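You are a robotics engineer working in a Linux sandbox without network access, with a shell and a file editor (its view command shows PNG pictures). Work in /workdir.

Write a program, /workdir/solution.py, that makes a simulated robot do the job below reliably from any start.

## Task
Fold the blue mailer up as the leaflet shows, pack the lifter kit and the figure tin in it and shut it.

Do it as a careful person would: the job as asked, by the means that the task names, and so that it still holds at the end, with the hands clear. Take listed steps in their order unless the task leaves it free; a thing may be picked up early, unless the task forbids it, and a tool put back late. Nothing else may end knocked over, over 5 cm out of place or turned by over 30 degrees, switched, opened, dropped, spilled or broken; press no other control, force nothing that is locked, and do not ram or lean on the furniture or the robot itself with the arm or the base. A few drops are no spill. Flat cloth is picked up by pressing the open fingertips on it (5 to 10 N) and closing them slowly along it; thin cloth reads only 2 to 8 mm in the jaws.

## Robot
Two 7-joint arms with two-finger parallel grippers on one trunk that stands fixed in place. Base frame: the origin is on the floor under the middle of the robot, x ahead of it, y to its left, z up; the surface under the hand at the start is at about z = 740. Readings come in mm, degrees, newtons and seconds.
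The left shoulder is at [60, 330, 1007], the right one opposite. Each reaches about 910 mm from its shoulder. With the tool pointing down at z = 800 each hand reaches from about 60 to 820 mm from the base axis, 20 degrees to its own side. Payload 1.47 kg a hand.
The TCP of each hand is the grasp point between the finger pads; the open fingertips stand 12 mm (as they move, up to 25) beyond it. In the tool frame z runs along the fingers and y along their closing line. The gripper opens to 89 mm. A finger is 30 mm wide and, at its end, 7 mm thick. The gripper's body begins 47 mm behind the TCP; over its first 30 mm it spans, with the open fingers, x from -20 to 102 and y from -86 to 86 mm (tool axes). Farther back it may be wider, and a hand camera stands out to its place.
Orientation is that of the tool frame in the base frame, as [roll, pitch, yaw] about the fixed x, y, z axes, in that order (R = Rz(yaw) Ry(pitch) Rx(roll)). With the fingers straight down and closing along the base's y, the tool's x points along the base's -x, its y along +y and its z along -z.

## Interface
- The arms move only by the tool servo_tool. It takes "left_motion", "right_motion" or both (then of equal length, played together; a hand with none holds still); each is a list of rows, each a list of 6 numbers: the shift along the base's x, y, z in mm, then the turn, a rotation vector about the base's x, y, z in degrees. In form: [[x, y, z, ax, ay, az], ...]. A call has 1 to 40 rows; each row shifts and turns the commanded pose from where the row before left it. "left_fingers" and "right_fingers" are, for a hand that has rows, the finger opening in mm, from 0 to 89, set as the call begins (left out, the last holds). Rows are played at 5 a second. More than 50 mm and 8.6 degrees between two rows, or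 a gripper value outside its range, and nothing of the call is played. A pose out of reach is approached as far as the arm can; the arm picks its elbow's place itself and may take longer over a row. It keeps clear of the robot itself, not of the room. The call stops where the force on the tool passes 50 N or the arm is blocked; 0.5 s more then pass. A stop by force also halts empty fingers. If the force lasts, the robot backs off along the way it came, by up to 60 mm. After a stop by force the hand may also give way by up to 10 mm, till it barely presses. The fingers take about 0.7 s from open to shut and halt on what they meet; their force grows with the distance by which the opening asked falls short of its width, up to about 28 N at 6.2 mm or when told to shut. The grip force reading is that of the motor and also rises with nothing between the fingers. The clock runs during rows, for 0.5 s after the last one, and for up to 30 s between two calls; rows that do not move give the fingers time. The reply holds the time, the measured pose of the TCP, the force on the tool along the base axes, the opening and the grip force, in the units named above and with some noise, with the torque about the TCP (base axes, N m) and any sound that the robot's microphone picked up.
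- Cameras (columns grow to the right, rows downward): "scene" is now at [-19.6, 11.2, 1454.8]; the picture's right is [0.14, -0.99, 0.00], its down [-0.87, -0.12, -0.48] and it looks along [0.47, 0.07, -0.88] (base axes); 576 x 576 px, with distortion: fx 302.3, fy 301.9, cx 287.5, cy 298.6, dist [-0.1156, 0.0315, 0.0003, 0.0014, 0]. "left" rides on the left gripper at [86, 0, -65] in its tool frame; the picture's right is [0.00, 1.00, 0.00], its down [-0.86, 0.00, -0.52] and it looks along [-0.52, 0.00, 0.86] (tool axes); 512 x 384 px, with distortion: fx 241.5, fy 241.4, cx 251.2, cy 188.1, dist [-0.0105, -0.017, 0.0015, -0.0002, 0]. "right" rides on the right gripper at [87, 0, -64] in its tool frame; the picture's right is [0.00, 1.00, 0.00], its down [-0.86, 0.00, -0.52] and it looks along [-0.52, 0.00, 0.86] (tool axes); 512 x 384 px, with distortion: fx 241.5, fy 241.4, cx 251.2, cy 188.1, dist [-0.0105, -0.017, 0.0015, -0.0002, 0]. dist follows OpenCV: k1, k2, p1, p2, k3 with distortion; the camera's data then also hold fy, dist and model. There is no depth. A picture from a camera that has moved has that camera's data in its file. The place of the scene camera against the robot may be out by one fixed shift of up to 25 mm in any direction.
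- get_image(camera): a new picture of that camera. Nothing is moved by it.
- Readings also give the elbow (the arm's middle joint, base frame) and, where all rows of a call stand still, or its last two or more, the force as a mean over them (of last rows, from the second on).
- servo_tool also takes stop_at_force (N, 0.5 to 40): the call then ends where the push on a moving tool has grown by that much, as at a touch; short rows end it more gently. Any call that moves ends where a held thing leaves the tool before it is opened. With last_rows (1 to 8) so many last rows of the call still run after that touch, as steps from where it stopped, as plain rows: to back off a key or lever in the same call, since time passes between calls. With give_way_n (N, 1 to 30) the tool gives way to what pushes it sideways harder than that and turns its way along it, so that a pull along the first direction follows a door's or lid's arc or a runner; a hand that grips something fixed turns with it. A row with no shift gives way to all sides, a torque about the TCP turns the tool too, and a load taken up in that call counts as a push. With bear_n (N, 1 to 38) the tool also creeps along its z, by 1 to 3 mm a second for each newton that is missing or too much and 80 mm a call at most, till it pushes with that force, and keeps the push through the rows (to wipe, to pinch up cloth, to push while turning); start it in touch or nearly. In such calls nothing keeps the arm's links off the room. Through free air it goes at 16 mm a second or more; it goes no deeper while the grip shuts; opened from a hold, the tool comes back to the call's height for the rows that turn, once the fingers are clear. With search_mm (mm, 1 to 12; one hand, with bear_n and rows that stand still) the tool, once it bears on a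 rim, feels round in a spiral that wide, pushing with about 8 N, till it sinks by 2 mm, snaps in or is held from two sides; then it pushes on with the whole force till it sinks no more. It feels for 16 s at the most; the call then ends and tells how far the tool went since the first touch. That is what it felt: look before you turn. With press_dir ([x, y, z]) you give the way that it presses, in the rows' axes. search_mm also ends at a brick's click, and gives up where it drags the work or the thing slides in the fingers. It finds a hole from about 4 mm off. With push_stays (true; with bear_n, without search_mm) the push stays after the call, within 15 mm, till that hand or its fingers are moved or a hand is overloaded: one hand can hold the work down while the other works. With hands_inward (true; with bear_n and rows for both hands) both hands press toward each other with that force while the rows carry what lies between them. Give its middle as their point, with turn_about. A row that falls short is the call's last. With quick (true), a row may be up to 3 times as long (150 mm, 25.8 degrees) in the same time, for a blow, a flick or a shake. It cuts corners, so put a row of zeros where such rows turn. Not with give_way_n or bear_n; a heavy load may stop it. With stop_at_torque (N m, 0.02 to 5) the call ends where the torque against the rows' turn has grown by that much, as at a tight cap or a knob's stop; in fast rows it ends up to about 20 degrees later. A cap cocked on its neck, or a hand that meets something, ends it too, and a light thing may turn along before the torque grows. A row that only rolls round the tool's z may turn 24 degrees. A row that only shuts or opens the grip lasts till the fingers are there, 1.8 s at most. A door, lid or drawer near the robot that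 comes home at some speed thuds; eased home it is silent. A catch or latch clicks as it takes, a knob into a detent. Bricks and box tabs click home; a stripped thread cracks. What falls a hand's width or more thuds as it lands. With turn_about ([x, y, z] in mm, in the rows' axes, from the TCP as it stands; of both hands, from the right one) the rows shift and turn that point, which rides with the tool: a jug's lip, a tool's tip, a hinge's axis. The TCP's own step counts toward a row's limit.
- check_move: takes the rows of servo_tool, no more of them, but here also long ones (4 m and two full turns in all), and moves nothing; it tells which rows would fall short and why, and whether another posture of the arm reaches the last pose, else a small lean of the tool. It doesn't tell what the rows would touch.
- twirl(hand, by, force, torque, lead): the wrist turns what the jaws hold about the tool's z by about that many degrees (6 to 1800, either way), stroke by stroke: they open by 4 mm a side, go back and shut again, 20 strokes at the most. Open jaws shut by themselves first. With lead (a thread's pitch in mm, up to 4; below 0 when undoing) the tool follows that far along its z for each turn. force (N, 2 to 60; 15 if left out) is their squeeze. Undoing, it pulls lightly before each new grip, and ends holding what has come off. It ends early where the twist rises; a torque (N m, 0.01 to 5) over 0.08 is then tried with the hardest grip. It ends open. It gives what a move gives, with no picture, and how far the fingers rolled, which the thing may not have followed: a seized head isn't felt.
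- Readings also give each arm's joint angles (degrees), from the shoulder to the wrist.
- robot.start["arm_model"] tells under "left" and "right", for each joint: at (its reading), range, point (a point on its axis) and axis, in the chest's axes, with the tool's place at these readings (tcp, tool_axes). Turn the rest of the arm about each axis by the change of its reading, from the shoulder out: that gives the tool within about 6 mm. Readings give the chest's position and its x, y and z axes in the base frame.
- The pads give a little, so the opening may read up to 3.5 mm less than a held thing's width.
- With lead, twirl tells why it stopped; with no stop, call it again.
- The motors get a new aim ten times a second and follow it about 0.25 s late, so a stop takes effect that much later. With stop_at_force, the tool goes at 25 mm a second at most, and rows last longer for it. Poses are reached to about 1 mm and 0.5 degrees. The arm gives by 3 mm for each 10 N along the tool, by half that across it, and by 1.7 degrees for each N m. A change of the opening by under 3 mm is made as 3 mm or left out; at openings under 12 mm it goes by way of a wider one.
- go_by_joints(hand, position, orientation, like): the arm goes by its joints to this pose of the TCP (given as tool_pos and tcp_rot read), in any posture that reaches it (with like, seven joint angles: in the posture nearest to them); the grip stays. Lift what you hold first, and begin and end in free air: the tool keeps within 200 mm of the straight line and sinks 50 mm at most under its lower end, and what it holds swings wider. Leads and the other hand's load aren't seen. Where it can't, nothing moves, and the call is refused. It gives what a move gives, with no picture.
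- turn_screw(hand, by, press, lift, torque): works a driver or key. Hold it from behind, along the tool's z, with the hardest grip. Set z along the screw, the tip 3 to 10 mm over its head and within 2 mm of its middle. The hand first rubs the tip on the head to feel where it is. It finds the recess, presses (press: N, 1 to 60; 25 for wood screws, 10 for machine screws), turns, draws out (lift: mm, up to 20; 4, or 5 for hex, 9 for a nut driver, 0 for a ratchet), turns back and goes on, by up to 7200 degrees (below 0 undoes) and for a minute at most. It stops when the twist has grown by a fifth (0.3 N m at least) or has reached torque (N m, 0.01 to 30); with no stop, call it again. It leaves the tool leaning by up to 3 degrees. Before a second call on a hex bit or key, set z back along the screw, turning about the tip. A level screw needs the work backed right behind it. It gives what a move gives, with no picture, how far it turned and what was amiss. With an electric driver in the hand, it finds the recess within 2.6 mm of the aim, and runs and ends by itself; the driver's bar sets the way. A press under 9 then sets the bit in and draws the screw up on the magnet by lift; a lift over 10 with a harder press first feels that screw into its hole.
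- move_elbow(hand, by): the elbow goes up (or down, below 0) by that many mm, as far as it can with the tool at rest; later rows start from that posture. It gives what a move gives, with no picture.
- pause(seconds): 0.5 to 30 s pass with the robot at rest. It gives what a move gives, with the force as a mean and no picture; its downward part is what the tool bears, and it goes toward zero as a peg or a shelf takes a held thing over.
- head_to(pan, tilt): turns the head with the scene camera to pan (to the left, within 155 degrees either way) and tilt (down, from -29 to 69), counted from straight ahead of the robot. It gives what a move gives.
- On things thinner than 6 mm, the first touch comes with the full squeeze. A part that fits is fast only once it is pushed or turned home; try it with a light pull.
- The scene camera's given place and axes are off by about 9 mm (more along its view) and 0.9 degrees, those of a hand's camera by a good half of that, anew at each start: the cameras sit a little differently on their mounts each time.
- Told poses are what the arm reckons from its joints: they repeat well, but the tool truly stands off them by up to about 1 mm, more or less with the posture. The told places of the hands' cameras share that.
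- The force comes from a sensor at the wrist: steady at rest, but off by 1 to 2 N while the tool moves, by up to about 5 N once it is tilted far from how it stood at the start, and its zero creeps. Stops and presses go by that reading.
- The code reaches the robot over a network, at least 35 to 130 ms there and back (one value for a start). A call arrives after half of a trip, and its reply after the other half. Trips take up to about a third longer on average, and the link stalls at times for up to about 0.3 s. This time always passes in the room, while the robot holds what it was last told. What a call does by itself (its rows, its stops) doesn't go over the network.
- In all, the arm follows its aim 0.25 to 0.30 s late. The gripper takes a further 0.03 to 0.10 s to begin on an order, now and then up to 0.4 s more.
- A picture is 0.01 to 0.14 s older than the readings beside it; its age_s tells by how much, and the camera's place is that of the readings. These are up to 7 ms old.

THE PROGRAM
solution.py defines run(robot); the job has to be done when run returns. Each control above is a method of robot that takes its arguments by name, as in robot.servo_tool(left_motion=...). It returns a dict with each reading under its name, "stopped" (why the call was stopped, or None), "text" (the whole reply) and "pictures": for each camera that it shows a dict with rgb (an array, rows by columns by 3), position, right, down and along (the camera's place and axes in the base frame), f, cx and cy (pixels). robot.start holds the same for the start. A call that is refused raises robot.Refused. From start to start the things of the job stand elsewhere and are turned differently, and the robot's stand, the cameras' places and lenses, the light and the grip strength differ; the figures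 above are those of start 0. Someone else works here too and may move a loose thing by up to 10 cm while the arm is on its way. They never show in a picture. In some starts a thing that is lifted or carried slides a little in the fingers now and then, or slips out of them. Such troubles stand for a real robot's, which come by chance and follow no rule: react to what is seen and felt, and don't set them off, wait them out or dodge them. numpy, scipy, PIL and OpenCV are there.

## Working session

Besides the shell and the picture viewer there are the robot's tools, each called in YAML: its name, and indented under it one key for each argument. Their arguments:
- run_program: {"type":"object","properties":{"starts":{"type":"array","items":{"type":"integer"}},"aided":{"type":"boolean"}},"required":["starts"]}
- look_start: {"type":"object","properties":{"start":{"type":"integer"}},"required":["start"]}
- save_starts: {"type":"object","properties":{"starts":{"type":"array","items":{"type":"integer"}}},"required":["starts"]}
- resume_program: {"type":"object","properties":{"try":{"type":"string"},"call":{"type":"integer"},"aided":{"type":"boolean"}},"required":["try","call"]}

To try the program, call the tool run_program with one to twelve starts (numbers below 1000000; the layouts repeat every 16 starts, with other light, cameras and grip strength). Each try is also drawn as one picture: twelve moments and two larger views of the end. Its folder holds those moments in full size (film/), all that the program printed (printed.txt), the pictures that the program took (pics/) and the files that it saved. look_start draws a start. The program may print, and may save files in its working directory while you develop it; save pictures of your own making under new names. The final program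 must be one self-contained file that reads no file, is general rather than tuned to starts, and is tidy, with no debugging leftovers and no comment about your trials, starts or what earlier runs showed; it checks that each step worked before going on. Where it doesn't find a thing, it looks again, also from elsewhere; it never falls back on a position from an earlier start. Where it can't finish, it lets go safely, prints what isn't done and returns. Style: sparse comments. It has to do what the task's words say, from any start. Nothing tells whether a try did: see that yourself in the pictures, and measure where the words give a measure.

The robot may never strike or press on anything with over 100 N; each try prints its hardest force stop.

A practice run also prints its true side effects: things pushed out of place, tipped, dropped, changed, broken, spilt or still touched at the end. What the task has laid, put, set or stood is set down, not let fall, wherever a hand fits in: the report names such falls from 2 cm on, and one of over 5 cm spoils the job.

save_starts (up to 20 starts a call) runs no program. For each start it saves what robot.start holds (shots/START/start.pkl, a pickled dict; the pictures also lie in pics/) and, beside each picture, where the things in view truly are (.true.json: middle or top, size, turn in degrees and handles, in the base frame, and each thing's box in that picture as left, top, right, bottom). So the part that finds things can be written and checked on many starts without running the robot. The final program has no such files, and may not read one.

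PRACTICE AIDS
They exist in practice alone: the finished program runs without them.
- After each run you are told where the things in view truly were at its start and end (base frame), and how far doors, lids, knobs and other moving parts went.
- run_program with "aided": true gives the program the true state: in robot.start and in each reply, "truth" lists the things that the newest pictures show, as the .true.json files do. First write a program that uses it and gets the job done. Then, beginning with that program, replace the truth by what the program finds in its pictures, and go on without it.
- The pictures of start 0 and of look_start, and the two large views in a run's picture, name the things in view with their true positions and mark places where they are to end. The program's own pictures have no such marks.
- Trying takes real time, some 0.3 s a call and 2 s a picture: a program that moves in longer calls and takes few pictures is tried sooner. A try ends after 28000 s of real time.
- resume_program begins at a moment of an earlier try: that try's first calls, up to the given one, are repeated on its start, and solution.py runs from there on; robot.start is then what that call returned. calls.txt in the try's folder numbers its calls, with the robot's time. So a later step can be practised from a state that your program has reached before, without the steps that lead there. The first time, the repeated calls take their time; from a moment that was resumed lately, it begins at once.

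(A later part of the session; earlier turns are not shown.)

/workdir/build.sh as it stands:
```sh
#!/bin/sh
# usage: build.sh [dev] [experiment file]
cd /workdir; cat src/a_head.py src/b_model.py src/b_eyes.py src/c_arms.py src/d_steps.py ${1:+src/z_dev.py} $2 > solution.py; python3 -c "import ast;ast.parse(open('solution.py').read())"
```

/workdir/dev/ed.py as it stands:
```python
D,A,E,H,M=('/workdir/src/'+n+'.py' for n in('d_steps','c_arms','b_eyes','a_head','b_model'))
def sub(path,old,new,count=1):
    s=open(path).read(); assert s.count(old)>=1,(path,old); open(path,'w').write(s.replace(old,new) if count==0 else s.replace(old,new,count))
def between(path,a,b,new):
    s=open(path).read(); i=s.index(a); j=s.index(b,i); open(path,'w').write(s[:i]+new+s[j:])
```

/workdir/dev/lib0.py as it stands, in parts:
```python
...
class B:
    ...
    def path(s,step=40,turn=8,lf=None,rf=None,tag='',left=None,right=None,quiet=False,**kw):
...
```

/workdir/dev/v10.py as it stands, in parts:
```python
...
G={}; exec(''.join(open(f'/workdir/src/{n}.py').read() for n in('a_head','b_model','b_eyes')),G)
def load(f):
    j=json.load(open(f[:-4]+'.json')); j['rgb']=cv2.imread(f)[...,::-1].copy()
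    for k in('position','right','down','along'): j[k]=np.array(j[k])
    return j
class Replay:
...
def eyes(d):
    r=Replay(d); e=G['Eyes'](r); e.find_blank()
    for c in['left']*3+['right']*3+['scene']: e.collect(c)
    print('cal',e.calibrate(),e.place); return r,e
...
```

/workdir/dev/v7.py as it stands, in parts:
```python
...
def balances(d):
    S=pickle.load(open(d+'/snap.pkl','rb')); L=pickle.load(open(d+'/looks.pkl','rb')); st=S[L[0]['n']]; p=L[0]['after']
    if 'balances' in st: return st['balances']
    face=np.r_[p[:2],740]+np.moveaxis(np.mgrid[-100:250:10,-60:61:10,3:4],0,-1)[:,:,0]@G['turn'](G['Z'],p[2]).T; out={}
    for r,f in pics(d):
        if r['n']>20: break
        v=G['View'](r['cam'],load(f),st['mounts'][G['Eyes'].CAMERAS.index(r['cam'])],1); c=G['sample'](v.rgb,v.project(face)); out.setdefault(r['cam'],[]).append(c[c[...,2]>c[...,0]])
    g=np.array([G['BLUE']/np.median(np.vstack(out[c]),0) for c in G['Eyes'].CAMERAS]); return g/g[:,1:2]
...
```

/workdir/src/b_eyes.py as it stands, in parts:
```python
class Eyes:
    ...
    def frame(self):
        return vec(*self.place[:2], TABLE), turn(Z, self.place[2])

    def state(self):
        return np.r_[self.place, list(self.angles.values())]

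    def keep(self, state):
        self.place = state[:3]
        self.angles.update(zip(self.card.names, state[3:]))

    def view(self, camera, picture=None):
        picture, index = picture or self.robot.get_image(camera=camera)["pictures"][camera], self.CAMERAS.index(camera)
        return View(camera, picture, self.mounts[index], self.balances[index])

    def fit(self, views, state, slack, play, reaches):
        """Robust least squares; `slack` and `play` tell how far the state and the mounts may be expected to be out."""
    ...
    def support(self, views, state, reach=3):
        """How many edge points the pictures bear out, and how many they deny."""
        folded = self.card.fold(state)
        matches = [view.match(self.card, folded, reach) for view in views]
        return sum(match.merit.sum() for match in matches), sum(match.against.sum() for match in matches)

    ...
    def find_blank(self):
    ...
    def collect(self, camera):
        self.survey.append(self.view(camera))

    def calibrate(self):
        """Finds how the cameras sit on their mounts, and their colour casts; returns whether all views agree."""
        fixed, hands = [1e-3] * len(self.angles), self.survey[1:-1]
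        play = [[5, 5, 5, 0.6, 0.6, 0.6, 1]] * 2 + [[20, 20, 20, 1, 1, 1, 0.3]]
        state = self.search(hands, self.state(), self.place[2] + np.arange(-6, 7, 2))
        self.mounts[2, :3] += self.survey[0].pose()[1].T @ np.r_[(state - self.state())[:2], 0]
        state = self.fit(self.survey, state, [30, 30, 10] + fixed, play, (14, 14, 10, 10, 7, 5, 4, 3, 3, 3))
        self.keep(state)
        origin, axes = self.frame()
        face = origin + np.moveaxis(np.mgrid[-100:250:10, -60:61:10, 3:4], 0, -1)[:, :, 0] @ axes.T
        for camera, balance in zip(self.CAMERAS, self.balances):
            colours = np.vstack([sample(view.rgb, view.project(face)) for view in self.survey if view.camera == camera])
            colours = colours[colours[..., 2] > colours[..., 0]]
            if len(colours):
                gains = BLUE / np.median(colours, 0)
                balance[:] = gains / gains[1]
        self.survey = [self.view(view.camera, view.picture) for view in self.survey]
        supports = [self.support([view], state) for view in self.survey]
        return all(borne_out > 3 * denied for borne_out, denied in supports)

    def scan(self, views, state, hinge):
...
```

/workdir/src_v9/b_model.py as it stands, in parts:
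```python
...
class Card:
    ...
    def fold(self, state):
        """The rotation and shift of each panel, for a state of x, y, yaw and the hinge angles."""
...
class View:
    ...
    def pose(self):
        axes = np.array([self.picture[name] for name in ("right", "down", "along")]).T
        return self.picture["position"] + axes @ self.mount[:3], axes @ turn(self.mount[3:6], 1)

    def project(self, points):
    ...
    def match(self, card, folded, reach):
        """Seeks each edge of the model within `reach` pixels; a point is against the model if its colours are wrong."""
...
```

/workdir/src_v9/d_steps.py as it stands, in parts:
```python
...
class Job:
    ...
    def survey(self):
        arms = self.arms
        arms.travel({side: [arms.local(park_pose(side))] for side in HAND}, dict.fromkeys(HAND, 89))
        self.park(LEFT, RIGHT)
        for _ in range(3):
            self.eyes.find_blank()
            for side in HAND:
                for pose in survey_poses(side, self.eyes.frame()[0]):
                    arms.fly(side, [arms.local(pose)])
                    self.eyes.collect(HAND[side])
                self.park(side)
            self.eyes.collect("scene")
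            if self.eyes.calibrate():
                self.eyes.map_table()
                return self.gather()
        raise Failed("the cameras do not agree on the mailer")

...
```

View /tmp/m.png

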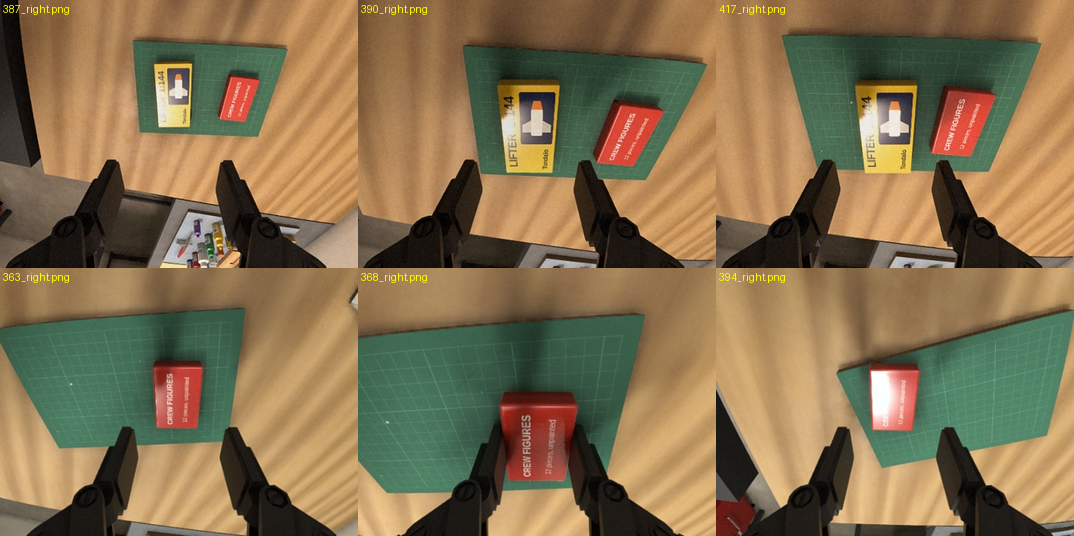

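run_program:
  starts: [428,429,430,431]

```text
start 428: the program ran to its end; ended at 669 s after 387 calls; force stops 0; side effects: none; picture: runs/073_start428/film.png
truly, at the start (base frame, mm): blue mailer middle [353.0, 183.0, 741.0], turned -83.0 degrees; lifter kit middle [455.0, -86.0, 759.0], turned 32.0 degrees; blue mailer inside top [357.0, 184.0, 743.0], turned -83.0 degrees; figure tin middle [503.0, -174.0, 758.0], turned 25.0 degrees; blue mailer left back ear middle [421.0, 299.0, 741.0], turned to 0.0 degrees (shut 90.0, open 0.0); blue mailer left outer wall middle [339.0, 302.0, 741.0], turned to -0.0 degrees (shut 90.0, open 0.0); blue mailer left wall top middle [335.0, 337.0, 741.0], turned to -0.0 degrees (shut 90.0, open 0.0); blue mailer left lid wing middle [504.0, 302.0, 741.0], turned to 0.0 degrees (shut 90.0, open 0.0); blue mailer right inner wall middle [374.0, -4.0, 741.0], turned to -0.0 degrees (shut 90.0, open 0.0); blue mailer back wall middle [435.0, 193.0, 741.0], turned to -0.0 degrees (shut 90.0, open 0.0); blue mailer left inner wall middle [331.0, 371.0, 741.0], turned to -0.0 degrees (shut 90.0, open 0.0); swap goods board middle [479.0, -130.0, 745.0], turned 29.0 degrees; blue mailer right wall top middle [371.0, 29.0, 741.0], turned to -0.0 degrees (shut 90.0, open 0.0); blue mailer lid middle [516.0, 202.0, 741.0], turned to -0.0 degrees (shut 90.0, open 0.0); blue mailer left front ear middle [259.0, 280.0, 741.0], turned to -0.0 degrees (shut 90.0, open 0.0); blue mailer right outer wall middle [366.0, 64.0, 741.0], turned to -0.0 degrees (shut 90.0, open 0.0)
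truly, at the end (base frame, mm): blue mailer left wall top middle [403.0, 311.0, 804.0], turned to 91.2 degrees (shut 90.0, open 0.0); blue mailer right wall top middle [408.0, 141.0, 805.0], turned to 89.1 degrees (shut 90.0, open 0.0); blue mailer left lid wing middle [405.0, 303.0, 779.0], turned to 89.0 degrees (shut 90.0, open 0.0); blue mailer left outer wall middle [403.0, 314.0, 773.0], turned to 89.6 degrees (shut 90.0, open 0.0); blue mailer right outer wall middle [408.0, 137.0, 773.0], turned to 89.6 degrees (shut 90.0, open 0.0); blue mailer right lid wing middle [409.0, 149.0, 779.0], turned to 89.4 degrees (shut 90.0, open 0.0); blue mailer left inner wall middle [403.0, 307.0, 774.0], turned to 88.1 degrees (shut 90.0, open 0.0); blue mailer right inner wall middle [408.0, 145.0, 774.0], turned to 90.3 degrees (shut 90.0, open 0.0); blue mailer lid middle [406.0, 226.0, 802.0], turned to 91.3 degrees (shut 90.0, open 0.0); blue mailer front wall middle [353.0, 225.0, 773.0], turned to 89.3 degrees (shut 90.0, open 0.0); blue mailer back wall middle [456.0, 227.0, 773.0], turned to 91.1 degrees (shut 90.0, open 0.0); swap goods board middle [479.0, -130.0, 745.0], turned 29.0 degrees; mailer leaflet middle [762.0, 158.0, 873.0], turned -82.0 degrees
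truly, parts that move: blue mailer left back ear turns from 90 (shut) to 0 (open) degrees: 0 at the start, -17.8 to 155.5 on the way, 89.4 at the end; blue mailer left outer wall turns from 90 (shut) to 0 (open) degrees: -0 at the start, -0 to 90.4 on the way, 89.6 at the end; blue mailer left wall top turns from 90 (shut) to 0 (open) degrees: -0 at the start, -0 to 97.1 on the way, 91.2 at the end; blue mailer left lid wing turns from 90 (shut) to 0 (open) degrees: 0 at the start, 0 to 156.3 on the way, 89 at the end; blue mailer right inner wall turns from 90 (shut) to 0 (open) degrees: -0 at the start, -0 to 109.6 on the way, 90.3 at the end; blue mailer back wall turns from 90 (shut) to 0 (open) degrees: -0 at the start, -0 to 144.3 on the way, 91.1 at the end; blue mailer left inner wall turns from 90 (shut) to 0 (open) degrees: -0 at the start, -0 to 109.9 on the way, 88.1 at the end; blue mailer right wall top turns from 90 (shut) to 0 (open) degrees: -0 at the start, -0 to 99.1 on the way, 89.1 at the end

start 429: the program ran to its end; ended at 88 s after 54 calls; force stops 0; side effects: none; picture: runs/073_start429/film.png
truly, at the start (base frame, mm): blue mailer middle [523.0, 218.0, 741.0], turned -74.0 degrees; lifter kit middle [513.0, -137.0, 759.0], turned 17.0 degrees; blue mailer inside top [527.0, 219.0, 743.0], turned -74.0 degrees; figure tin middle [537.0, -234.0, 758.0], turned 10.0 degrees; swap goods board middle [525.0, -185.0, 745.0], turned 14.0 degrees; blue mailer right inner wall middle [575.0, 36.0, 741.0], turned to -0.0 degrees (shut 90.0, open 0.0); blue mailer right wall top middle [565.0, 69.0, 741.0], turned to -0.0 degrees (shut 90.0, open 0.0); blue mailer front wall middle [443.0, 195.0, 741.0], turned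 to 0.0 degrees (shut 90.0, open 0.0); blue mailer left front ear middle [415.0, 299.0, 741.0], turned to -0.0 degrees (shut 90.0, open 0.0); blue mailer right front ear middle [474.0, 92.0, 741.0], turned to -0.0 degrees (shut 90.0, open 0.0); blue mailer right outer wall middle [556.0, 102.0, 741.0], turned to -0.0 degrees (shut 90.0, open 0.0); blue mailer left outer wall middle [490.0, 333.0, 741.0], turned to -0.0 degrees (shut 90.0, open 0.0); blue mailer left wall top middle [480.0, 366.0, 741.0], turned to -0.0 degrees (shut 90.0, open 0.0); blue mailer left inner wall middle [471.0, 399.0, 741.0], turned to -0.0 degrees (shut 90.0, open 0.0); blue mailer back wall middle [603.0, 240.0, 741.0], turned to -0.0 degrees (shut 90.0, open 0.0); blue mailer right back ear middle [631.0, 137.0, 741.0], turned to 0.0 degrees (shut 90.0, open 0.0)
truly, at the end (base frame, mm): blue mailer middle [523.0, 218.0, 741.0], turned -74.0 degrees; lifter kit middle [513.0, -137.0, 759.0], turned 17.0 degrees; blue mailer inside top [527.0, 219.0, 743.0], turned -74.0 degrees; figure tin middle [537.0, -234.0, 758.0], turned 10.0 degrees; blue mailer left inner wall middle [471.0, 399.0, 741.0], turned to -0.0 degrees (shut 90.0, open 0.0); blue mailer left wall top middle [480.0, 366.0, 741.0], turned to -0.0 degrees (shut 90.0, open 0.0); blue mailer left front ear middle [415.0, 299.0, 741.0], turned to -0.0 degrees (shut 90.0, open 0.0); blue mailer left outer wall middle [490.0, 333.0, 741.0], turned to -0.0 degrees (shut 90.0, open 0.0); blue mailer left back ear middle [572.0, 343.0, 741.0], turned to 0.0 degrees (shut 90.0, open 0.0); blue mailer front wall middle [443.0, 195.0, 741.0], turned to 0.0 degrees (shut 90.0, open 0.0); swap goods board middle [525.0, -185.0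, 745.0], turned 14.0 degrees; blue mailer back wall middle [603.0, 240.0, 741.0], turned to -0.0 degrees (shut 90.0, open 0.0); blue mailer left lid wing middle [653.0, 359.0, 741.0], turned to 0.0 degrees (shut 90.0, open 0.0); blue mailer right front ear middle [474.0, 92.0, 741.0], turned to -0.0 degrees (shut 90.0, open 0.0); blue mailer lid middle [681.0, 263.0, 741.0], turned to -0.0 degrees (shut 90.0, open 0.0)
truly, parts that move: blue mailer right inner wall turns from 90 (shut) to 0 (open) degrees: -0 at the start, -0 to -0 on the way, -0 at the end; blue mailer right wall top turns from 90 (shut) to 0 (open) degrees: -0 at the start, -0 to -0 on the way, -0 at the end; blue mailer front wall turns from 90 (shut) to 0 (open) degrees: 0 at the start, 0 to 0 on the way, 0 at the end; blue mailer left front ear turns from 90 (shut) to 0 (open) degrees: -0 at the start, -0 to -0 on the way, -0 at the end; blue mailer right front ear turns from 90 (shut) to 0 (open) degrees: -0 at the start, -0 to -0 on the way, -0 at the end; blue mailer right outer wall turns from 90 (shut) to 0 (open) degrees: -0 at the start, -0 to -0 on the way, -0 at the end; blue mailer left outer wall turns from 90 (shut) to 0 (open) degrees: -0 at the start, -0 to -0 on the way, -0 at the end; blue mailer left wall top turns from 90 (shut) to 0 (open) degrees: -0 at the start, -0 to -0 on the way, -0 at the end
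Not done (the cameras do not agree on the mailer): front wall, back wall, left ears, right ears, left wall, right wall, right wing, left wing, tuck flap, packing the kit, packing the tin, shutting the lid

start 430: the program ran to its end; ended at 654 s after 407 calls; force stops 0; side effects: none; picture: runs/073_start430/film.png
truly, at the start (base frame, mm): blue mailer middle [342.0, 149.0, 741.0], turned -87.0 degrees; lifter kit middle [373.0, -216.0, 759.0], turned 80.0 degrees; blue mailer inside top [346.0, 150.0, 743.0], turned -87.0 degrees; figure tin middle [471.0, -239.0, 758.0], turned 73.0 degrees; swap goods board middle [422.0, -227.0, 745.0], turned 77.0 degrees; blue mailer back wall middle [425.0, 153.0, 741.0], turned to -0.0 degrees (shut 90.0, open 0.0); blue mailer lid middle [507.0, 157.0, 741.0], turned to -0.0 degrees (shut 90.0, open 0.0); blue mailer left back ear middle [419.0, 261.0, 741.0], turned to 0.0 degrees (shut 90.0, open 0.0); blue mailer left lid wing middle [502.0, 257.0, 741.0], turned to 0.0 degrees (shut 90.0, open 0.0); blue mailer right inner wall middle [351.0, -39.0, 741.0], turned to -0.0 degrees (shut 90.0, open 0.0); blue mailer right back ear middle [429.0, 46.0, 741.0], turned to 0.0 degrees (shut 90.0, open 0.0); blue mailer left outer wall middle [337.0, 269.0, 741.0], turned to -0.0 degrees (shut 90.0, open 0.0); blue mailer right lid wing middle [511.0, 57.0, 741.0], turned to 0.0 degrees (shut 90.0, open 0.0); blue mailer tuck flap middle [584.0, 161.0, 741.0], turned to -0.0 degrees (shut 90.0, open 0.0); blue mailer right wall top middle [350.0, -5.0, 741.0], turned to -0.0 degrees (shut 90.0, open 0.0); blue mailer right outer wall middle [348.0, 29.0, 741.0], turned to -0.0 degrees (shut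 90.0, open 0.0)
truly, at the end (base frame, mm): blue mailer left wall top middle [407.0, 236.0, 804.0], turned to 92.5 degrees (shut 90.0, open 0.0); blue mailer right wall top middle [412.0, 65.0, 804.0], turned to 90.4 degrees (shut 90.0, open 0.0); blue mailer left lid wing middle [409.0, 228.0, 779.0], turned to 89.2 degrees (shut 90.0, open 0.0); blue mailer left outer wall middle [407.0, 239.0, 773.0], turned to 89.6 degrees (shut 90.0, open 0.0); blue mailer right outer wall middle [412.0, 62.0, 773.0], turned to 89.6 degrees (shut 90.0, open 0.0); blue mailer right lid wing middle [413.0, 74.0, 779.0], turned to 90.0 degrees (shut 90.0, open 0.0); blue mailer left inner wall middle [407.0, 232.0, 774.0], turned to 86.8 degrees (shut 90.0, open 0.0); blue mailer right inner wall middle [412.0, 69.0, 774.0], turned to 88.9 degrees (shut 90.0, open 0.0); blue mailer lid middle [410.0, 151.0, 802.0], turned to 91.2 degrees (shut 90.0, open 0.0); blue mailer tuck flap middle [360.0, 149.0, 772.0], turned to 88.3 degrees (shut 90.0, open 0.0); blue mailer front wall middle [357.0, 149.0, 773.0], turned to 89.3 degrees (shut 90.0, open 0.0); blue mailer back wall middle [460.0, 152.0, 773.0], turned to 91.1 degrees (shut 90.0, open 0.0); swap goods board middle [422.0, -227.0, 745.0], turned 77.0 degrees; mailer leaflet middle [786.0, -25.0, 873.0], turned -109.0 degrees
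truly, parts that move: blue mailer back wall turns from 90 (shut) to 0 (open) degrees: -0 at the start, -0 to 143.5 on the way, 91.1 at the end; blue mailer lid turns from 90 (shut) to 0 (open) degrees: -0 at the start, -102.1 to 91.5 on the way, 91.2 at the end; blue mailer left back ear turns from 90 (shut) to 0 (open) degrees: 0 at the start, -15.3 to 153.7 on the way, 89.4 at the end; blue mailer left lid wing turns from 90 (shut) to 0 (open) degrees: 0 at the start, 0 to 156.8 on the way, 89.2 at the end; blue mailer right inner wall turns from 90 (shut) to 0 (open) degrees: -0 at the start, -0 to 109.3 on the way, 88.9 at the end; blue mailer right back ear turns from 90 (shut) to 0 (open) degrees: 0 at the start, -15.3 to 153 on the way, 89.4 at the end; blue mailer left outer wall turns from 90 (shut) to 0 (open) degrees: -0 at the start, -0 to 90.4 on the way, 89.6 at the end; blue mailer right lid wing turns from 90 (shut) to 0 (open) degrees: 0 at the start, 0 to 158.3 on the way, 90 at the end

start 431: the program ran to its end; ended at 712 s after 432 calls; force stops 0; side effects: none; picture: runs/073_start431/film.png
truly, at the start (base frame, mm): blue mailer middle [332.0, 109.0, 741.0], turned -112.0 degrees; lifter kit middle [394.0, -345.0, 759.0], turned -117.0 degrees; blue mailer inside top [336.0, 108.0, 743.0], turned -112.0 degrees; figure tin middle [308.0, -295.0, 758.0], turned -124.0 degrees; swap goods board middle [351.0, -320.0, 745.0], turned -120.0 degrees; blue mailer back wall middle [409.0, 78.0, 741.0], turned to -0.0 degrees (shut 90.0, open 0.0); blue mailer left back ear middle [448.0, 178.0, 741.0], turned to 0.0 degrees (shut 90.0, open 0.0); blue mailer lid middle [484.0, 48.0, 741.0], turned to -0.0 degrees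 (shut 90.0, open 0.0); blue mailer right back ear middle [367.0, -21.0, 741.0], turned to 0.0 degrees (shut 90.0, open 0.0); blue mailer left outer wall middle [377.0, 221.0, 741.0], turned to -0.0 degrees (shut 90.0, open 0.0); blue mailer right outer wall middle [287.0, -2.0, 741.0], turned to -0.0 degrees (shut 90.0, open 0.0); blue mailer front wall middle [255.0, 140.0, 741.0], turned to 0.0 degrees (shut 90.0, open 0.0); blue mailer left lid wing middle [522.0, 141.0, 741.0], turned to 0.0 degrees (shut 90.0, open 0.0); blue mailer right lid wing middle [447.0, -45.0, 741.0], turned to 0.0 degrees (shut 90.0, open 0.0); blue mailer left wall top middle [390.0, 253.0, 741.0], turned to -0.0 degrees (shut 90.0, open 0.0); blue mailer right wall top middle [274.0, -34.0, 741.0], turned to -0.0 degrees (shut 90.0, open 0.0)
truly, at the end (base frame, mm): blue mailer left wall top middle [410.0, 214.0, 804.0], turned to 94.1 degrees (shut 90.0, open 0.0); blue mailer right wall top middle [416.0, 44.0, 804.0], turned to 90.7 degrees (shut 90.0, open 0.0); blue mailer left lid wing middle [411.0, 206.0, 780.0], turned to 89.2 degrees (shut 90.0, open 0.0); blue mailer left outer wall middle [410.0, 217.0, 773.0], turned to 89.6 degrees (shut 90.0, open 0.0); blue mailer left inner wall middle [410.0, 210.0, 773.0], turned to 85.2 degrees (shut 90.0, open 0.0); blue mailer right lid wing middle [417.0, 52.0, 780.0], turned to 89.0 degrees (shut 90.0, open 0.0); blue mailer right outer wall middle [416.0, 40.0, 773.0], turned to 89.6 degrees (shut 90.0, open 0.0); blue mailer right inner wall middle [416.0, 48.0, 774.0], turned to 88.6 degrees (shut 90.0, open 0.0); blue mailer lid middle [413.0, 129.0, 803.0], turned to 90.7 degrees (shut 90.0, open 0.0); blue mailer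 front wall middle [361.0, 127.0, 773.0], turned to 89.3 degrees (shut 90.0, open 0.0); blue mailer back wall middle [464.0, 131.0, 773.0], turned to 91.1 degrees (shut 90.0, open 0.0); swap goods board middle [351.0, -320.0, 745.0], turned -120.0 degrees; mailer leaflet middle [747.0, 169.0, 873.0], turned -86.0 degrees
truly, parts that move: blue mailer back wall turns from 90 (shut) to 0 (open) degrees: -0 at the start, -0 to 143 on the way, 91.1 at the end; blue mailer left back ear turns from 90 (shut) to 0 (open) degrees: 0 at the start, -14.3 to 156.3 on the way, 89.4 at the end; blue mailer lid turns from 90 (shut) to 0 (open) degrees: -0 at the start, -101.7 to 90.9 on the way, 90.7 at the end; blue mailer right back ear turns from 90 (shut) to 0 (open) degrees: 0 at the start, -14.3 to 154.5 on the way, 89.4 at the end; blue mailer left outer wall turns from 90 (shut) to 0 (open) degrees: -0 at the start, -0 to 90.4 on the way, 89.6 at the end; blue mailer right outer wall turns from 90 (shut) to 0 (open) degrees: -0 at the start, -0 to 90.4 on the way, 89.6 at the end; blue mailer front wall turns from 90 (shut) to 0 (open) degrees: 0 at the start, -20.2 to 147 on the way, 89.3 at the end; blue mailer left lid wing turns from 90 (shut) to 0 (open) degrees: 0 at the start, 0 to 157.6 on the way, 89.2 at the end
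```

```bash
cd /workdir; export OMP_NUM_THREADS=1; ls runs/073_start429/pics | grep png | tr '\n' ' '; cat > dev/v13.py <<'E'
import sys; sys.path.insert(0,'/workdir/dev')
from v10 import *
r=Replay('/workdir/runs/073_start429'); e=G['Eyes'](r)
for k in range(3):
    e.find_blank(); print('blank',e.place)
    for c in['left']*3+['right']*3+['scene']: e.collect(c)
    print('cal',e.calibrate(),e.place,e.mounts.round(1).tolist(),e.balances.round(2).tolist(),[tuple(int(x) for x in e.support([v],e.state())) for v in e.survey])
    if k==0:
        out=[]
        for v in e.survey:
            m=v.match(e.card,e.card.fold(e.state()),3); im=np.ascontiguousarray(v.picture['rgb'][...,::-1])
            for p,ag,me in zip(v.project(m.points),m.against,m.merit): cv2.circle(im,tuple(np.int32(p+.5)),1,(0,0,255) if ag else (0,255,0) if me>.3 else (255,255,255),-1)
            out.append(cv2.resize(im[:384,:512],(400,300),interpolation=cv2.INTER_AREA))
        cv2.imwrite('/tmp/m.png',np.vstack([np.hstack(out[:4]),np.hstack(out[4:])]))
E
python3 dev/v13.py
```

```text
000_left.png 000_right.png 000_scene.png 006_scene.png 008_left.png 011_left.png 013_left.png 017_right.png 019_right.png 022_right.png 024_scene.png 026_scene.png 028_left.png 031_left.png 033_left.png 037_right.png 039_right.png 042_right.png 044_scene.png 046_scene.png 048_left.png 051_left.png 053_left.png 057_right.png 059_right.png 062_right.png 064_scene.png blank [503.2 216.8  14.6]
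cal False [522.8 217.1  16. ] [[-2.1, -2.2, -2.5, 0.4, 0.0, 0.1, -0.3], [3.9, 6.9, -14.1, 1.0, -0.3, -0.8, 0.0], [2.4, -18.7, -6.6, -0.1, 0.3, -1.2, -0.1]] [[1.06, 1.0, 0.95], [1.07, 1.0, 0.97], [1.05, 1.0, 0.95]] [(254, 1), (246, 7), (188, 20), (208, 13), (203, 13), (92, 51), (127, 70), (252, 1)]
blank [503.3 216.7  14.6]
cal False [522.6 217.   16.3] [[-2.4, -2.8, -2.5, 0.2, 0.1, -0.2, -0.4], [4.0, 6.8, -14.2, 1.0, -0.4, -1.2, 0.1], [4.7, -18.8, -7.0, -0.1, 0.2, -1.5, -0.1]] [[1.06, 1.0, 0.95], [1.07, 1.0, 0.97], [1.05, 1.0, 0.95]] [(253, 1), (243, 6), (191, 17), (213, 12), (177, 15), (106, 41), (138, 31), (253, 1)]
blank [503.2 216.8  14.6]
cal False [522.7 217.3  16.3] [[-2.1, -2.7, -2.4, 0.2, 0.1, -0.2, -0.4], [4.2, 6.4, -14.5, 1.0, -0.4, -1.2, 0.1], [4.7, -19.0, -6.8, -0.1, 0.1, -1.5, -0.1]] [[1.06, 1.0, 0.96], [1.06, 1.0, 0.97], [1.05, 1.0, 0.95]] [(252, 1), (239, 5), (200, 15), (211, 14), (163, 15), (102, 41), (133, 42), (254, 1)]
```

View /tmp/m.png

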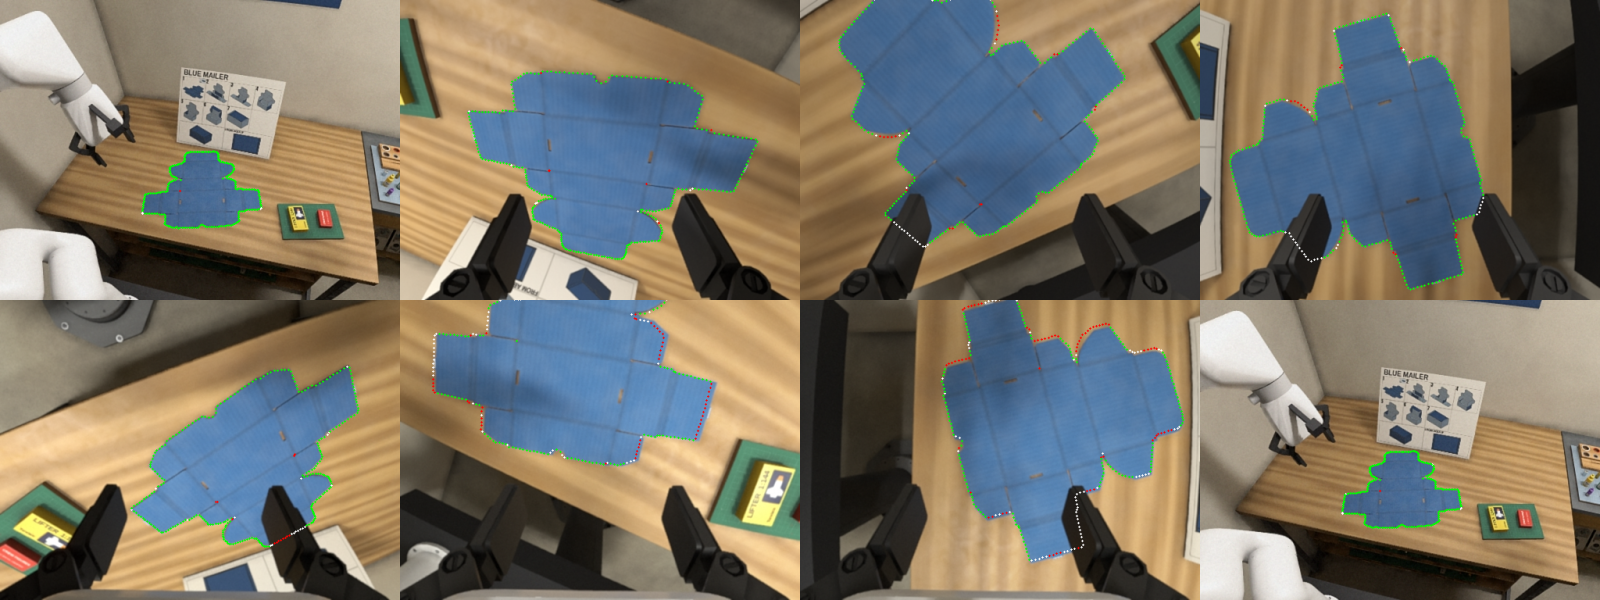

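```bash
cd /workdir; export OMP_NUM_THREADS=1; python3 - <<'E'
import json,glob
for f in sorted(glob.glob('runs/073_start429/pics/0[0-2]*.json')):
    j=json.load(open(f)); print(f[-15:],{k:v for k,v in j.items() if k in('position','along','f','fy','cx','cy','age_s','dist')})
E
head -22 runs/073_start429/calls.txt
cat > dev/v14.py <<'E'
import sys; sys.path.insert(0,'/workdir/dev')
from v10 import *
r=Replay('/workdir/runs/073_start429'); e=G['Eyes'](r)
e.find_blank()
for c in['left']*3+['right']*3+['scene']: e.collect(c)
fixed=[1e-3]*len(e.angles); st=e.state(); st[:3]=523,218,16
for v in e.survey[1:-1]:
    e.mounts[:]=0
    s=e.fit([v],st,[1e-3]*3+fixed,[[15,15,15,2,2,2,1]]*3,(25,25,20,14,14,10,10,7,5,4,3,3,3))
    print(v.camera,v.mount.round(1),e.support([v],s))
for cam in('left','right'):
    vs=[v for v in e.survey if v.camera==cam]; e.mounts[:]=0
    s=e.fit(vs,st,[30,30,10]+fixed,[[8,8,8,1,1,1,1]]*3,(25,25,20,14,14,10,10,7,5,4,3,3,3))
    print(cam,s[:3],vs[0].mount.round(1),[tuple(int(x) for x in e.support([v],s)) for v in vs])
E
python3 dev/v14.py
```

```text
s/000_left.json {'position': [315.5, 229.7, 1134.4], 'along': [0.5177, 0.0009, -0.8556], 'f': 241.5, 'cx': 251.2, 'cy': 188.1, 'fy': 241.4, 'dist': [-0.0105, -0.017, 0.0015, -0.0002, 0], 'age_s': 0.029}
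/000_right.json {'position': [444.1, -153.0, 1039.2], 'along': [0.5231, -0.007, -0.8523], 'f': 241.5, 'cx': 251.2, 'cy': 188.1, 'fy': 241.4, 'dist': [-0.0105, -0.017, 0.0015, -0.0002, 0], 'age_s': 0.028}
/000_scene.json {'position': [2.0, 20.6, 1479.6], 'along': [0.6752, 0.134, -0.7253], 'f': 311.8, 'cx': 287.5, 'cy': 298.6, 'fy': 311.3, 'dist': [-0.1156, 0.0315, 0.0003, 0.0014, 0], 'age_s': 0.052}
/006_scene.json {'position': [-18.3, 17.8, 1456.9], 'along': [0.4895, 0.1039, -0.8658], 'f': 311.8, 'cx': 287.5, 'cy': 298.6, 'fy': 311.3, 'dist': [-0.1156, 0.0315, 0.0003, 0.0014, 0], 'age_s': 0.035}
s/008_left.json {'position': [374.9, 213.1, 1002.8], 'along': [0.4905, 0.0107, -0.8714], 'f': 241.5, 'cx': 251.2, 'cy': 188.1, 'fy': 241.4, 'dist': [-0.0105, -0.017, 0.0015, -0.0002, 0], 'age_s': 0.052}
s/011_left.json {'position': [591.3, 197.9, 1034.0], 'along': [-0.2278, 0.0674, -0.9714], 'f': 241.5, 'cx': 251.2, 'cy': 188.1, 'fy': 241.4, 'dist': [-0.0105, -0.017, 0.0015, -0.0002, 0], 'age_s': 0.028}
s/013_left.json {'position': [522.7, 215.8, 1042.2], 'along': [0.0034, 0.0004, -1.0], 'f': 241.5, 'cx': 251.2, 'cy': 188.1, 'fy': 241.4, 'dist': [-0.0105, -0.017, 0.0015, -0.0002, 0], 'age_s': 0.051}
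/017_right.json {'position': [316.0, 150.2, 1002.1], 'along': [0.4898, -0.0142, -0.8716], 'f': 241.5, 'cx': 251.2, 'cy': 188.1, 'fy': 241.4, 'dist': [-0.0105, -0.017, 0.0015, -0.0002, 0], 'age_s': 0.044}
/019_right.json {'position': [524.3, 152.8, 1034.0], 'along': [-0.2257, -0.0651, -0.972], 'f': 241.5, 'cx': 251.2, 'cy': 188.1, 'fy': 241.4, 'dist': [-0.0105, -0.017, 0.0015, -0.0002, 0], 'age_s': 0.039}
/022_right.json {'position': [477.0, 181.3, 1041.1], 'along': [0.0031, -0.0012, -1.0], 'f': 241.5, 'cx': 251.2, 'cy': 188.1, 'fy': 241.4, 'dist': [-0.0105, -0.017, 0.0015, -0.0002, 0], 'age_s': 0.053}
/024_scene.json {'position': [-18.4, 17.7, 1456.9], 'along': [0.4894, 0.1039, -0.8658], 'f': 311.8, 'cx': 287.5, 'cy': 298.6, 'fy': 311.3, 'dist': [-0.1156, 0.0315, 0.0003, 0.0014, 0], 'age_s': 0.05}
/026_scene.json {'position': [-18.3, 17.8, 1456.9], 'along': [0.4894, 0.1039, -0.8658], 'f': 311.8, 'cx': 287.5, 'cy': 298.6, 'fy': 311.3, 'dist': [-0.1156, 0.0315, 0.0003, 0.0014, 0], 'age_s': 0.025}
s/028_left.json {'position': [374.8, 212.4, 1002.9], 'along': [0.495, 0.014, -0.8688], 'f': 241.5, 'cx': 251.2, 'cy': 188.1, 'fy': 241.4, 'dist': [-0.0105, -0.017, 0.0015, -0.0002, 0], 'age_s': 0.046}
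1 2.5 s servo_tool
2 6.5 s go_by_joints
3 10.0 s go_by_joints
4 11.2 s head_to
5 11.2 s get_image
6 13.6 s servo_tool
7 13.7 s get_image
8 17.6 s servo_tool
9 17.7 s get_image
10 20.1 s servo_tool
11 20.1 s get_image
12 22.0 s go_by_joints
13 25.5 s servo_tool
14 25.5 s get_image
15 29.6 s servo_tool
16 29.6 s get_image
17 32.0 s servo_tool
18 32.0 s get_image
19 34.4 s go_by_joints
20 34.5 s get_image
21 36.2 s head_to
22 36.2 s get_image
left [-4.  -2.  -2.9  0.3  0.4  0.   0. ] (np.float64(253.68597104827), np.int64(6))
left [-3.1 -3.4 -2.6  0.1  0.2  0.  -0.2] (np.float64(201.87360250349653), np.int64(8))
left [-4.4 -4.2 -3.4  0.1  0.3  0.1 -0.1] (np.float64(227.06765139740148), np.int64(4))
right [  3.8   4.6 -12.6   0.7   0.1  -0.5   0.1] (np.float64(234.89916801446464), np.int64(6))
right [  1.5   0.3 -11.9   0.2  -0.9  -1.   -0.2] (np.float64(168.46253861485485), np.int64(9))
right [  3.2   0.  -14.    0.8  -0.3  -0.8  -0.2] (np.float64(226.18286501202408), np.int64(4))
left [522.9 217.9  15.6] [-3.  -2.2 -2.7  0.3  0.2  0.4 -0.2] [(248, 8), (199, 8), (216, 7)]
right [521.5 212.9  16.4] [ -0.6   6.7 -11.2   0.9   0.1  -1.2  -0.6] [(217, 7), (146, 10), (201, 10)]
```

```bash
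cd /workdir; export OMP_NUM_THREADS=1; cat > dev/v15.py <<'E'
import sys; sys.path.insert(0,'/workdir/dev')
from v10 import *
from scipy.optimize import least_squares
def study(d):
    r=Replay(d); e=G['Eyes'](r); e.find_blank()
    for c in['left']*3+['right']*3+['scene']: e.collect(c)
    e.calibrate(); fixed=[1e-3]*len(e.angles); st=e.state(); data=[]; m0=e.mounts.copy()
    for v in e.survey[1:-1]:
        e.mounts[:]=m0
        s=e.fit([v],st,[1e-3]*3+fixed,[[15,15,15,2,2,2,1]]*3,(14,14,10,10,7,5,4,3,3,3,3,3))
        m=v.match(e.card,e.card.fold(st),3); P=m.points[m.merit>.3]; o,ax=e.frame()
        data.append((v,(P-o)@ax,v.project(P)))
    def res(x,extra):
        out=[]
        for v,L,px in data:
            k=int(v.camera=='right'); v.mount[:6]=x[3+6*k:9+6*k]
            P=np.r_[x[:2],740]+L@G['turn'](G['Z'],x[2]).T
            if extra=='shift': P=P+k*x[15:18]
            if extra=='table': P=P+[0,0,x[15]]
            q=v.project(P)
            if extra=='focal': c=np.array([v.picture['cx'],v.picture['cy']]); q=c+(q-c)*(1+x[15+k]/100)
            out.append((q-px).ravel())
        return out
    for extra in(None,'shift','table','focal'):
        f=least_squares(lambda x:np.r_[np.concatenate(res(x,extra)),x[15:]*1e-2],np.r_[st[:3],np.zeros(15)])
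        print(d[-3:],extra,f.x,[round(float(np.sqrt((a**2).mean()*2)),1) for a in res(f.x,extra)])
for d in sys.argv[1:]: study(d)
E
python3 dev/v15.py runs/073_start429 runs/072_start421 runs/072_start427 runs/068_start413
```

```text
429 None [522.1 216.3  17.4  -4.9  -4.1  -2.8   0.1   0.6  -1.2  -0.3   4.1 -13.7   0.7   0.2  -2.1   0.    0.    0. ] [0.9, 1.6, 1.1, 2.0, 1.3, 1.8]
429 shift [522.7 217.9  16.4  -4.4  -3.2  -3.    0.1   0.4  -0.3   0.    3.1  -5.9   0.7   0.   -1.1  -0.   -3.4  -7.3] [0.4, 0.4, 0.6, 0.6, 0.9, 0.7]
429 table [523.1 215.9  16.8  -4.6  -7.    4.9   0.    0.5  -0.7   0.5   1.9  -5.4   0.6   0.   -1.5  -8.3   0.    0. ] [0.8, 1.2, 0.9, 0.8, 1.2, 0.7]
429 focal [522.3 216.3  17.1  -5.   -2.6   8.2   0.5   0.6  -0.9   2.    6.    7.4   1.1  -0.2  -1.8  -3.7  -6.4   0. ] [0.9, 1.4, 0.9, 1.9, 1.2, 1.5]
421 None [506.8 206.6 -19.   -0.8   4.6  -1.3  -0.1  -0.1  -0.6   3.5   5.3 -10.3  -0.1   0.1  -0.1   0.    0.    0. ] [0.9, 0.5, 0.8, 0.3, 0.6, 0.2]
421 shift [506.6 206.5 -19.1  -0.6   4.6  -1.3  -0.1  -0.1  -0.6   3.9   5.1 -10.1  -0.1   0.1   0.    0.6   0.2  -0.4] [0.8, 0.6, 0.8, 0.2, 0.5, 0.3]
421 table [507.  206.6 -19.1  -0.7   4.1  -0.3  -0.1  -0.1  -0.6   3.6   5.   -9.3  -0.1   0.1   0.   -1.    0.    0. ] [0.9, 0.4, 0.7, 0.5, 0.6, 0.3]
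421 focal [506.9 206.6 -19.1  -1.1   5.    3.9   0.   -0.   -0.6   3.7   5.6  -8.3  -0.1   0.1  -0.   -1.7  -0.6   0. ] [0.9, 0.5, 0.7, 0.4, 0.5, 0.2]
427 None [442.6 230.3   3.1  -3.2   1.3  -1.6  -0.1   0.2   0.    1.3  -3.4  -0.5  -0.   -0.6  -0.5   0.    0.    0. ] [0.3, 0.3, 0.2, 0.4, 0.3, 0.3]
427 shift [442.7 230.7   2.9  -3.    1.3  -1.6  -0.1   0.2   0.1   1.4  -3.7   0.3  -0.1  -0.7  -0.4   0.1  -0.5  -0.8] [0.2, 0.2, 0.2, 0.3, 0.2, 0.2]
427 table [442.7 230.3   3.   -3.1   0.9  -0.7  -0.1   0.2   0.    1.4  -3.8   0.5  -0.1  -0.6  -0.5  -1.    0.    0. ] [0.2, 0.3, 0.2, 0.3, 0.3, 0.2]
427 focal [442.7 230.4   3.1  -3.2   1.3  -1.8  -0.1   0.2   0.    1.4  -3.1   2.8   0.   -0.7  -0.5   0.   -1.1   0. ] [0.2, 0.3, 0.2, 0.4, 0.2, 0.3]
413 None [522.9 217.6  15.5  -5.    0.3   7.3   0.    0.2   0.3   3.5   1.4   1.2  -0.2  -0.1   0.    0.    0.    0. ] [0.3, 0.2, 0.2, 0.4, 0.2, 0.5]
413 shift [522.7 217.5  15.4  -4.7   0.2   7.4   0.    0.1   0.4   3.7   2.1  -1.1  -0.2  -0.1   0.2   0.3  -0.2   2.2] [0.2, 0.2, 0.2, 0.3, 0.2, 0.2]
413 table [522.7 217.6  15.5  -5.    0.6   6.5   0.    0.2   0.2   3.4   1.7   0.3  -0.2  -0.1  -0.    0.8   0.    0. ] [0.3, 0.2, 0.3, 0.4, 0.2, 0.4]
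413 focal [522.8 217.6  15.5  -5.    0.2   6.9   0.    0.2   0.2   3.1   1.1  -1.8  -0.3  -0.1   0.    0.1   0.9   0. ] [0.3, 0.2, 0.2, 0.4, 0.2, 0.4]
```

```bash
cd /workdir; export OMP_NUM_THREADS=1; cat > dev/v16.py <<'E'
import sys; sys.path.insert(0,'/workdir/dev')
from v10 import *
from scipy.optimize import least_squares
d='runs/073_start429'
r=Replay(d); e=G['Eyes'](r); e.find_blank()
for c in['left']*3+['right']*3+['scene']: e.collect(c)
e.calibrate(); fixed=[1e-3]*len(e.angles); st=e.state(); st[:3]=522.9,217.9,15.7; e.keep(st); m0=e.mounts.copy(); data=[]; out=[]
for f in sorted(glob.glob(d+'/pics/*right.png'))[1:]:
    v=e.view('right',load(f)); e.mounts[:]=m0; e.mounts[1]=3,1,-13,.5,-.3,-.8,0
    e.fit([v],st,[1e-3]*3+fixed,[[15,15,15,2,2,2,1]]*3,(14,14,10,10,7,5,4,3,3,3,3,3))
    m=v.match(e.card,e.card.fold(st),3); ok=m.merit>.3; P=m.points[ok]; o,ax=e.frame()
    eye,axes=v.pose(); told=np.array([v.picture[n] for n in('right','down','along')]).T
    print(f[-13:],v.picture['age_s'],'mount',v.mount.round(2),'base shift',eye-v.picture['position'],'base turn',G['Rotation'].from_matrix(axes@told.T).as_rotvec(degrees=True).round(2).tolist(),'rms',m.offset[ok].std().round(2),ok.sum())
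    data.append((v,(P-o)@ax,v.project(P)))
    if len(out)<3:
        im=cv2.resize(v.picture['rgb'][...,::-1],None,fx=1.3,fy=1.3)
        for p,ag,me in zip(v.project(m.points),m.against,m.merit): cv2.circle(im,tuple(np.int32(p*1.3+.65)),1,(0,0,255) if ag else (0,255,0) if me>.3 else (255,255,255),-1)
        out.append(im[:,60:600])
cv2.imwrite('/tmp/m.png',np.hstack(out))
def res(x):
    o=[]
    for v,L,px in data:
        v.mount[:6]=x[3:9]; o.append((v.project(np.r_[x[:2],740+x[9]]+L@G['turn'](G['Z'],x[2]).T)-px).ravel())
    return o
for w in(1e3,1e-3):
    f=least_squares(lambda x:np.r_[np.concatenate(res(x)),w*x[9]],np.r_[st[:3],np.zeros(7)]); print(f.x,[round(float(np.sqrt((a**2).mean()*2)),1) for a in res(f.x)])
E
python3 dev/v16.py
```

```text
017_right.png 0.044 mount [  4.6   3.9 -13.1   0.7  -0.1  -0.2   0.1] base shift [-1.8  3.2 13.9] base turn [0.01, 0.65, 0.26] rms 0.52 251
019_right.png 0.039 mount [  1.5   0.9 -11.8   0.2  -0.9  -0.7  -0.2] base shift [ 2.6 -1.  11.6] base turn [1.07, 0.24, 0.45] rms 0.33 174
022_right.png 0.053 mount [  3.    0.1 -14.2   0.8  -0.4  -0.5  -0.2] base shift [ 3.  -0.  14.2] base turn [0.85, 0.38, 0.47] rms 0.49 242
037_right.png 0.046 mount [  4.8   3.6 -13.    0.7  -0.1  -0.2   0.1] base shift [-1.9  3.5 13.7] base turn [0.03, 0.66, 0.25] rms 0.54 251
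039_right.png 0.033 mount [  1.4   0.3 -11.7   0.1  -0.9  -0.6  -0.2] base shift [ 2.9 -0.6 11.4] base turn [0.98, 0.32, 0.4] rms 0.37 173
042_right.png 0.038 mount [  3.1   0.  -13.8   0.8  -0.4  -0.4  -0.2] base shift [ 3.1  0.  13.8] base turn [0.84, 0.42, 0.43] rms 0.49 239
057_right.png 0.049 mount [  5.    3.6 -13.1   0.7  -0.1  -0.2   0.1] base shift [-1.8  3.6 13.9] base turn [0.05, 0.65, 0.25] rms 0.52 251
059_right.png 0.026 mount [  1.3   0.7 -11.6   0.2  -0.9  -0.7  -0.2] base shift [ 2.5 -0.7 11.4] base turn [1.01, 0.26, 0.43] rms 0.36 175
062_right.png 0.04 mount [  3.    0.3 -13.8   0.9  -0.4  -0.5  -0.2] base shift [ 3.  -0.3 13.8] base turn [0.87, 0.4, 0.45] rms 0.48 241
[522.4 212.8  16.    0.1   5.7 -12.5   0.7  -0.   -0.7  -0. ] [0.9, 1.1, 1.2, 0.7, 1.2, 1.0, 0.7, 1.2, 1.0]
[522.8 214.6  16.6   0.1   2.7  -5.8   0.6   0.   -1.2  -7.2] [0.7, 0.9, 0.7, 0.6, 0.9, 0.6, 0.6, 0.9, 0.6]
```

View /tmp/m.png

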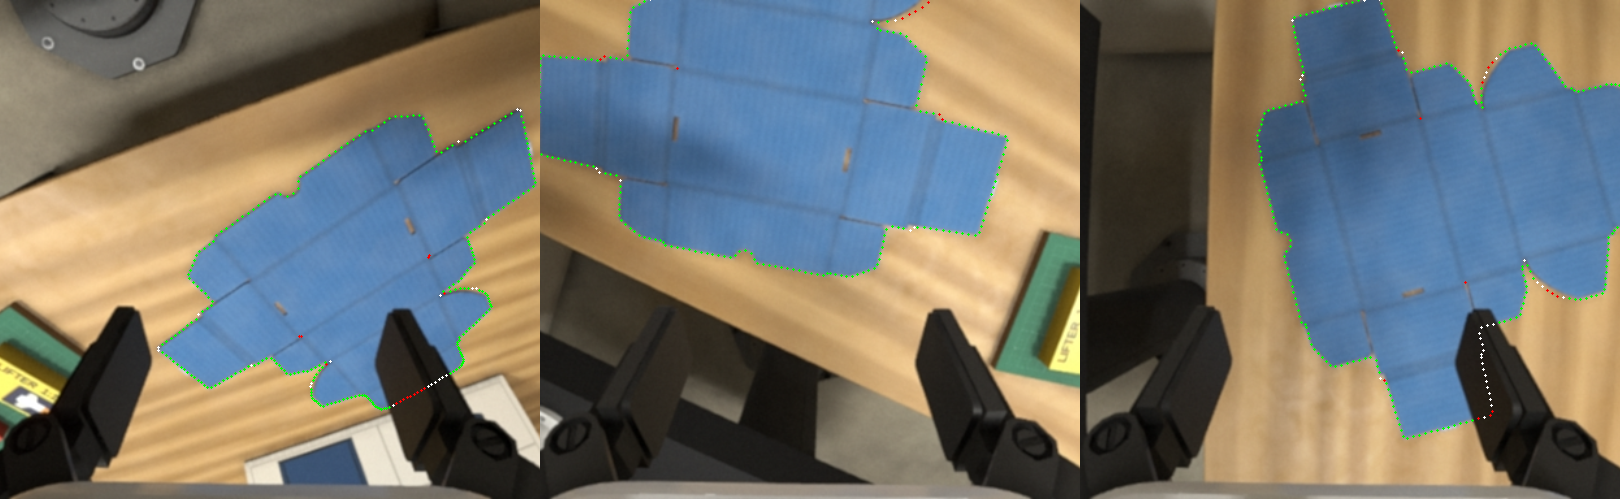

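```bash
cd /workdir; python3 - <<'E'
import sys; sys.path.insert(0,'dev')
from ed import *
sub(E,'''"""Finds how the cameras sit on their mounts, and their colour casts; returns whether all views agree."""''',
'''"""Finds how the cameras sit on their mounts, and their colour casts; returns how well the worst view agrees."""''')
sub(E,'''        return all(borne_out > 3 * denied for borne_out, denied in supports)
''','''        return min(borne_out / (denied + 1) for borne_out, denied in supports)
''')
sub(D,'''        for _ in range(3):
            self.eyes.find_blank()''','''        for agreement in 3, 1.5, 0.8:
            self.eyes.find_blank()''')
sub(D,'if self.eyes.calibrate():','if self.eyes.calibrate() > agreement:')
E
./build.sh dev; awk 'length>120' src/[a-d]*.py
```

```text
(no output)
```

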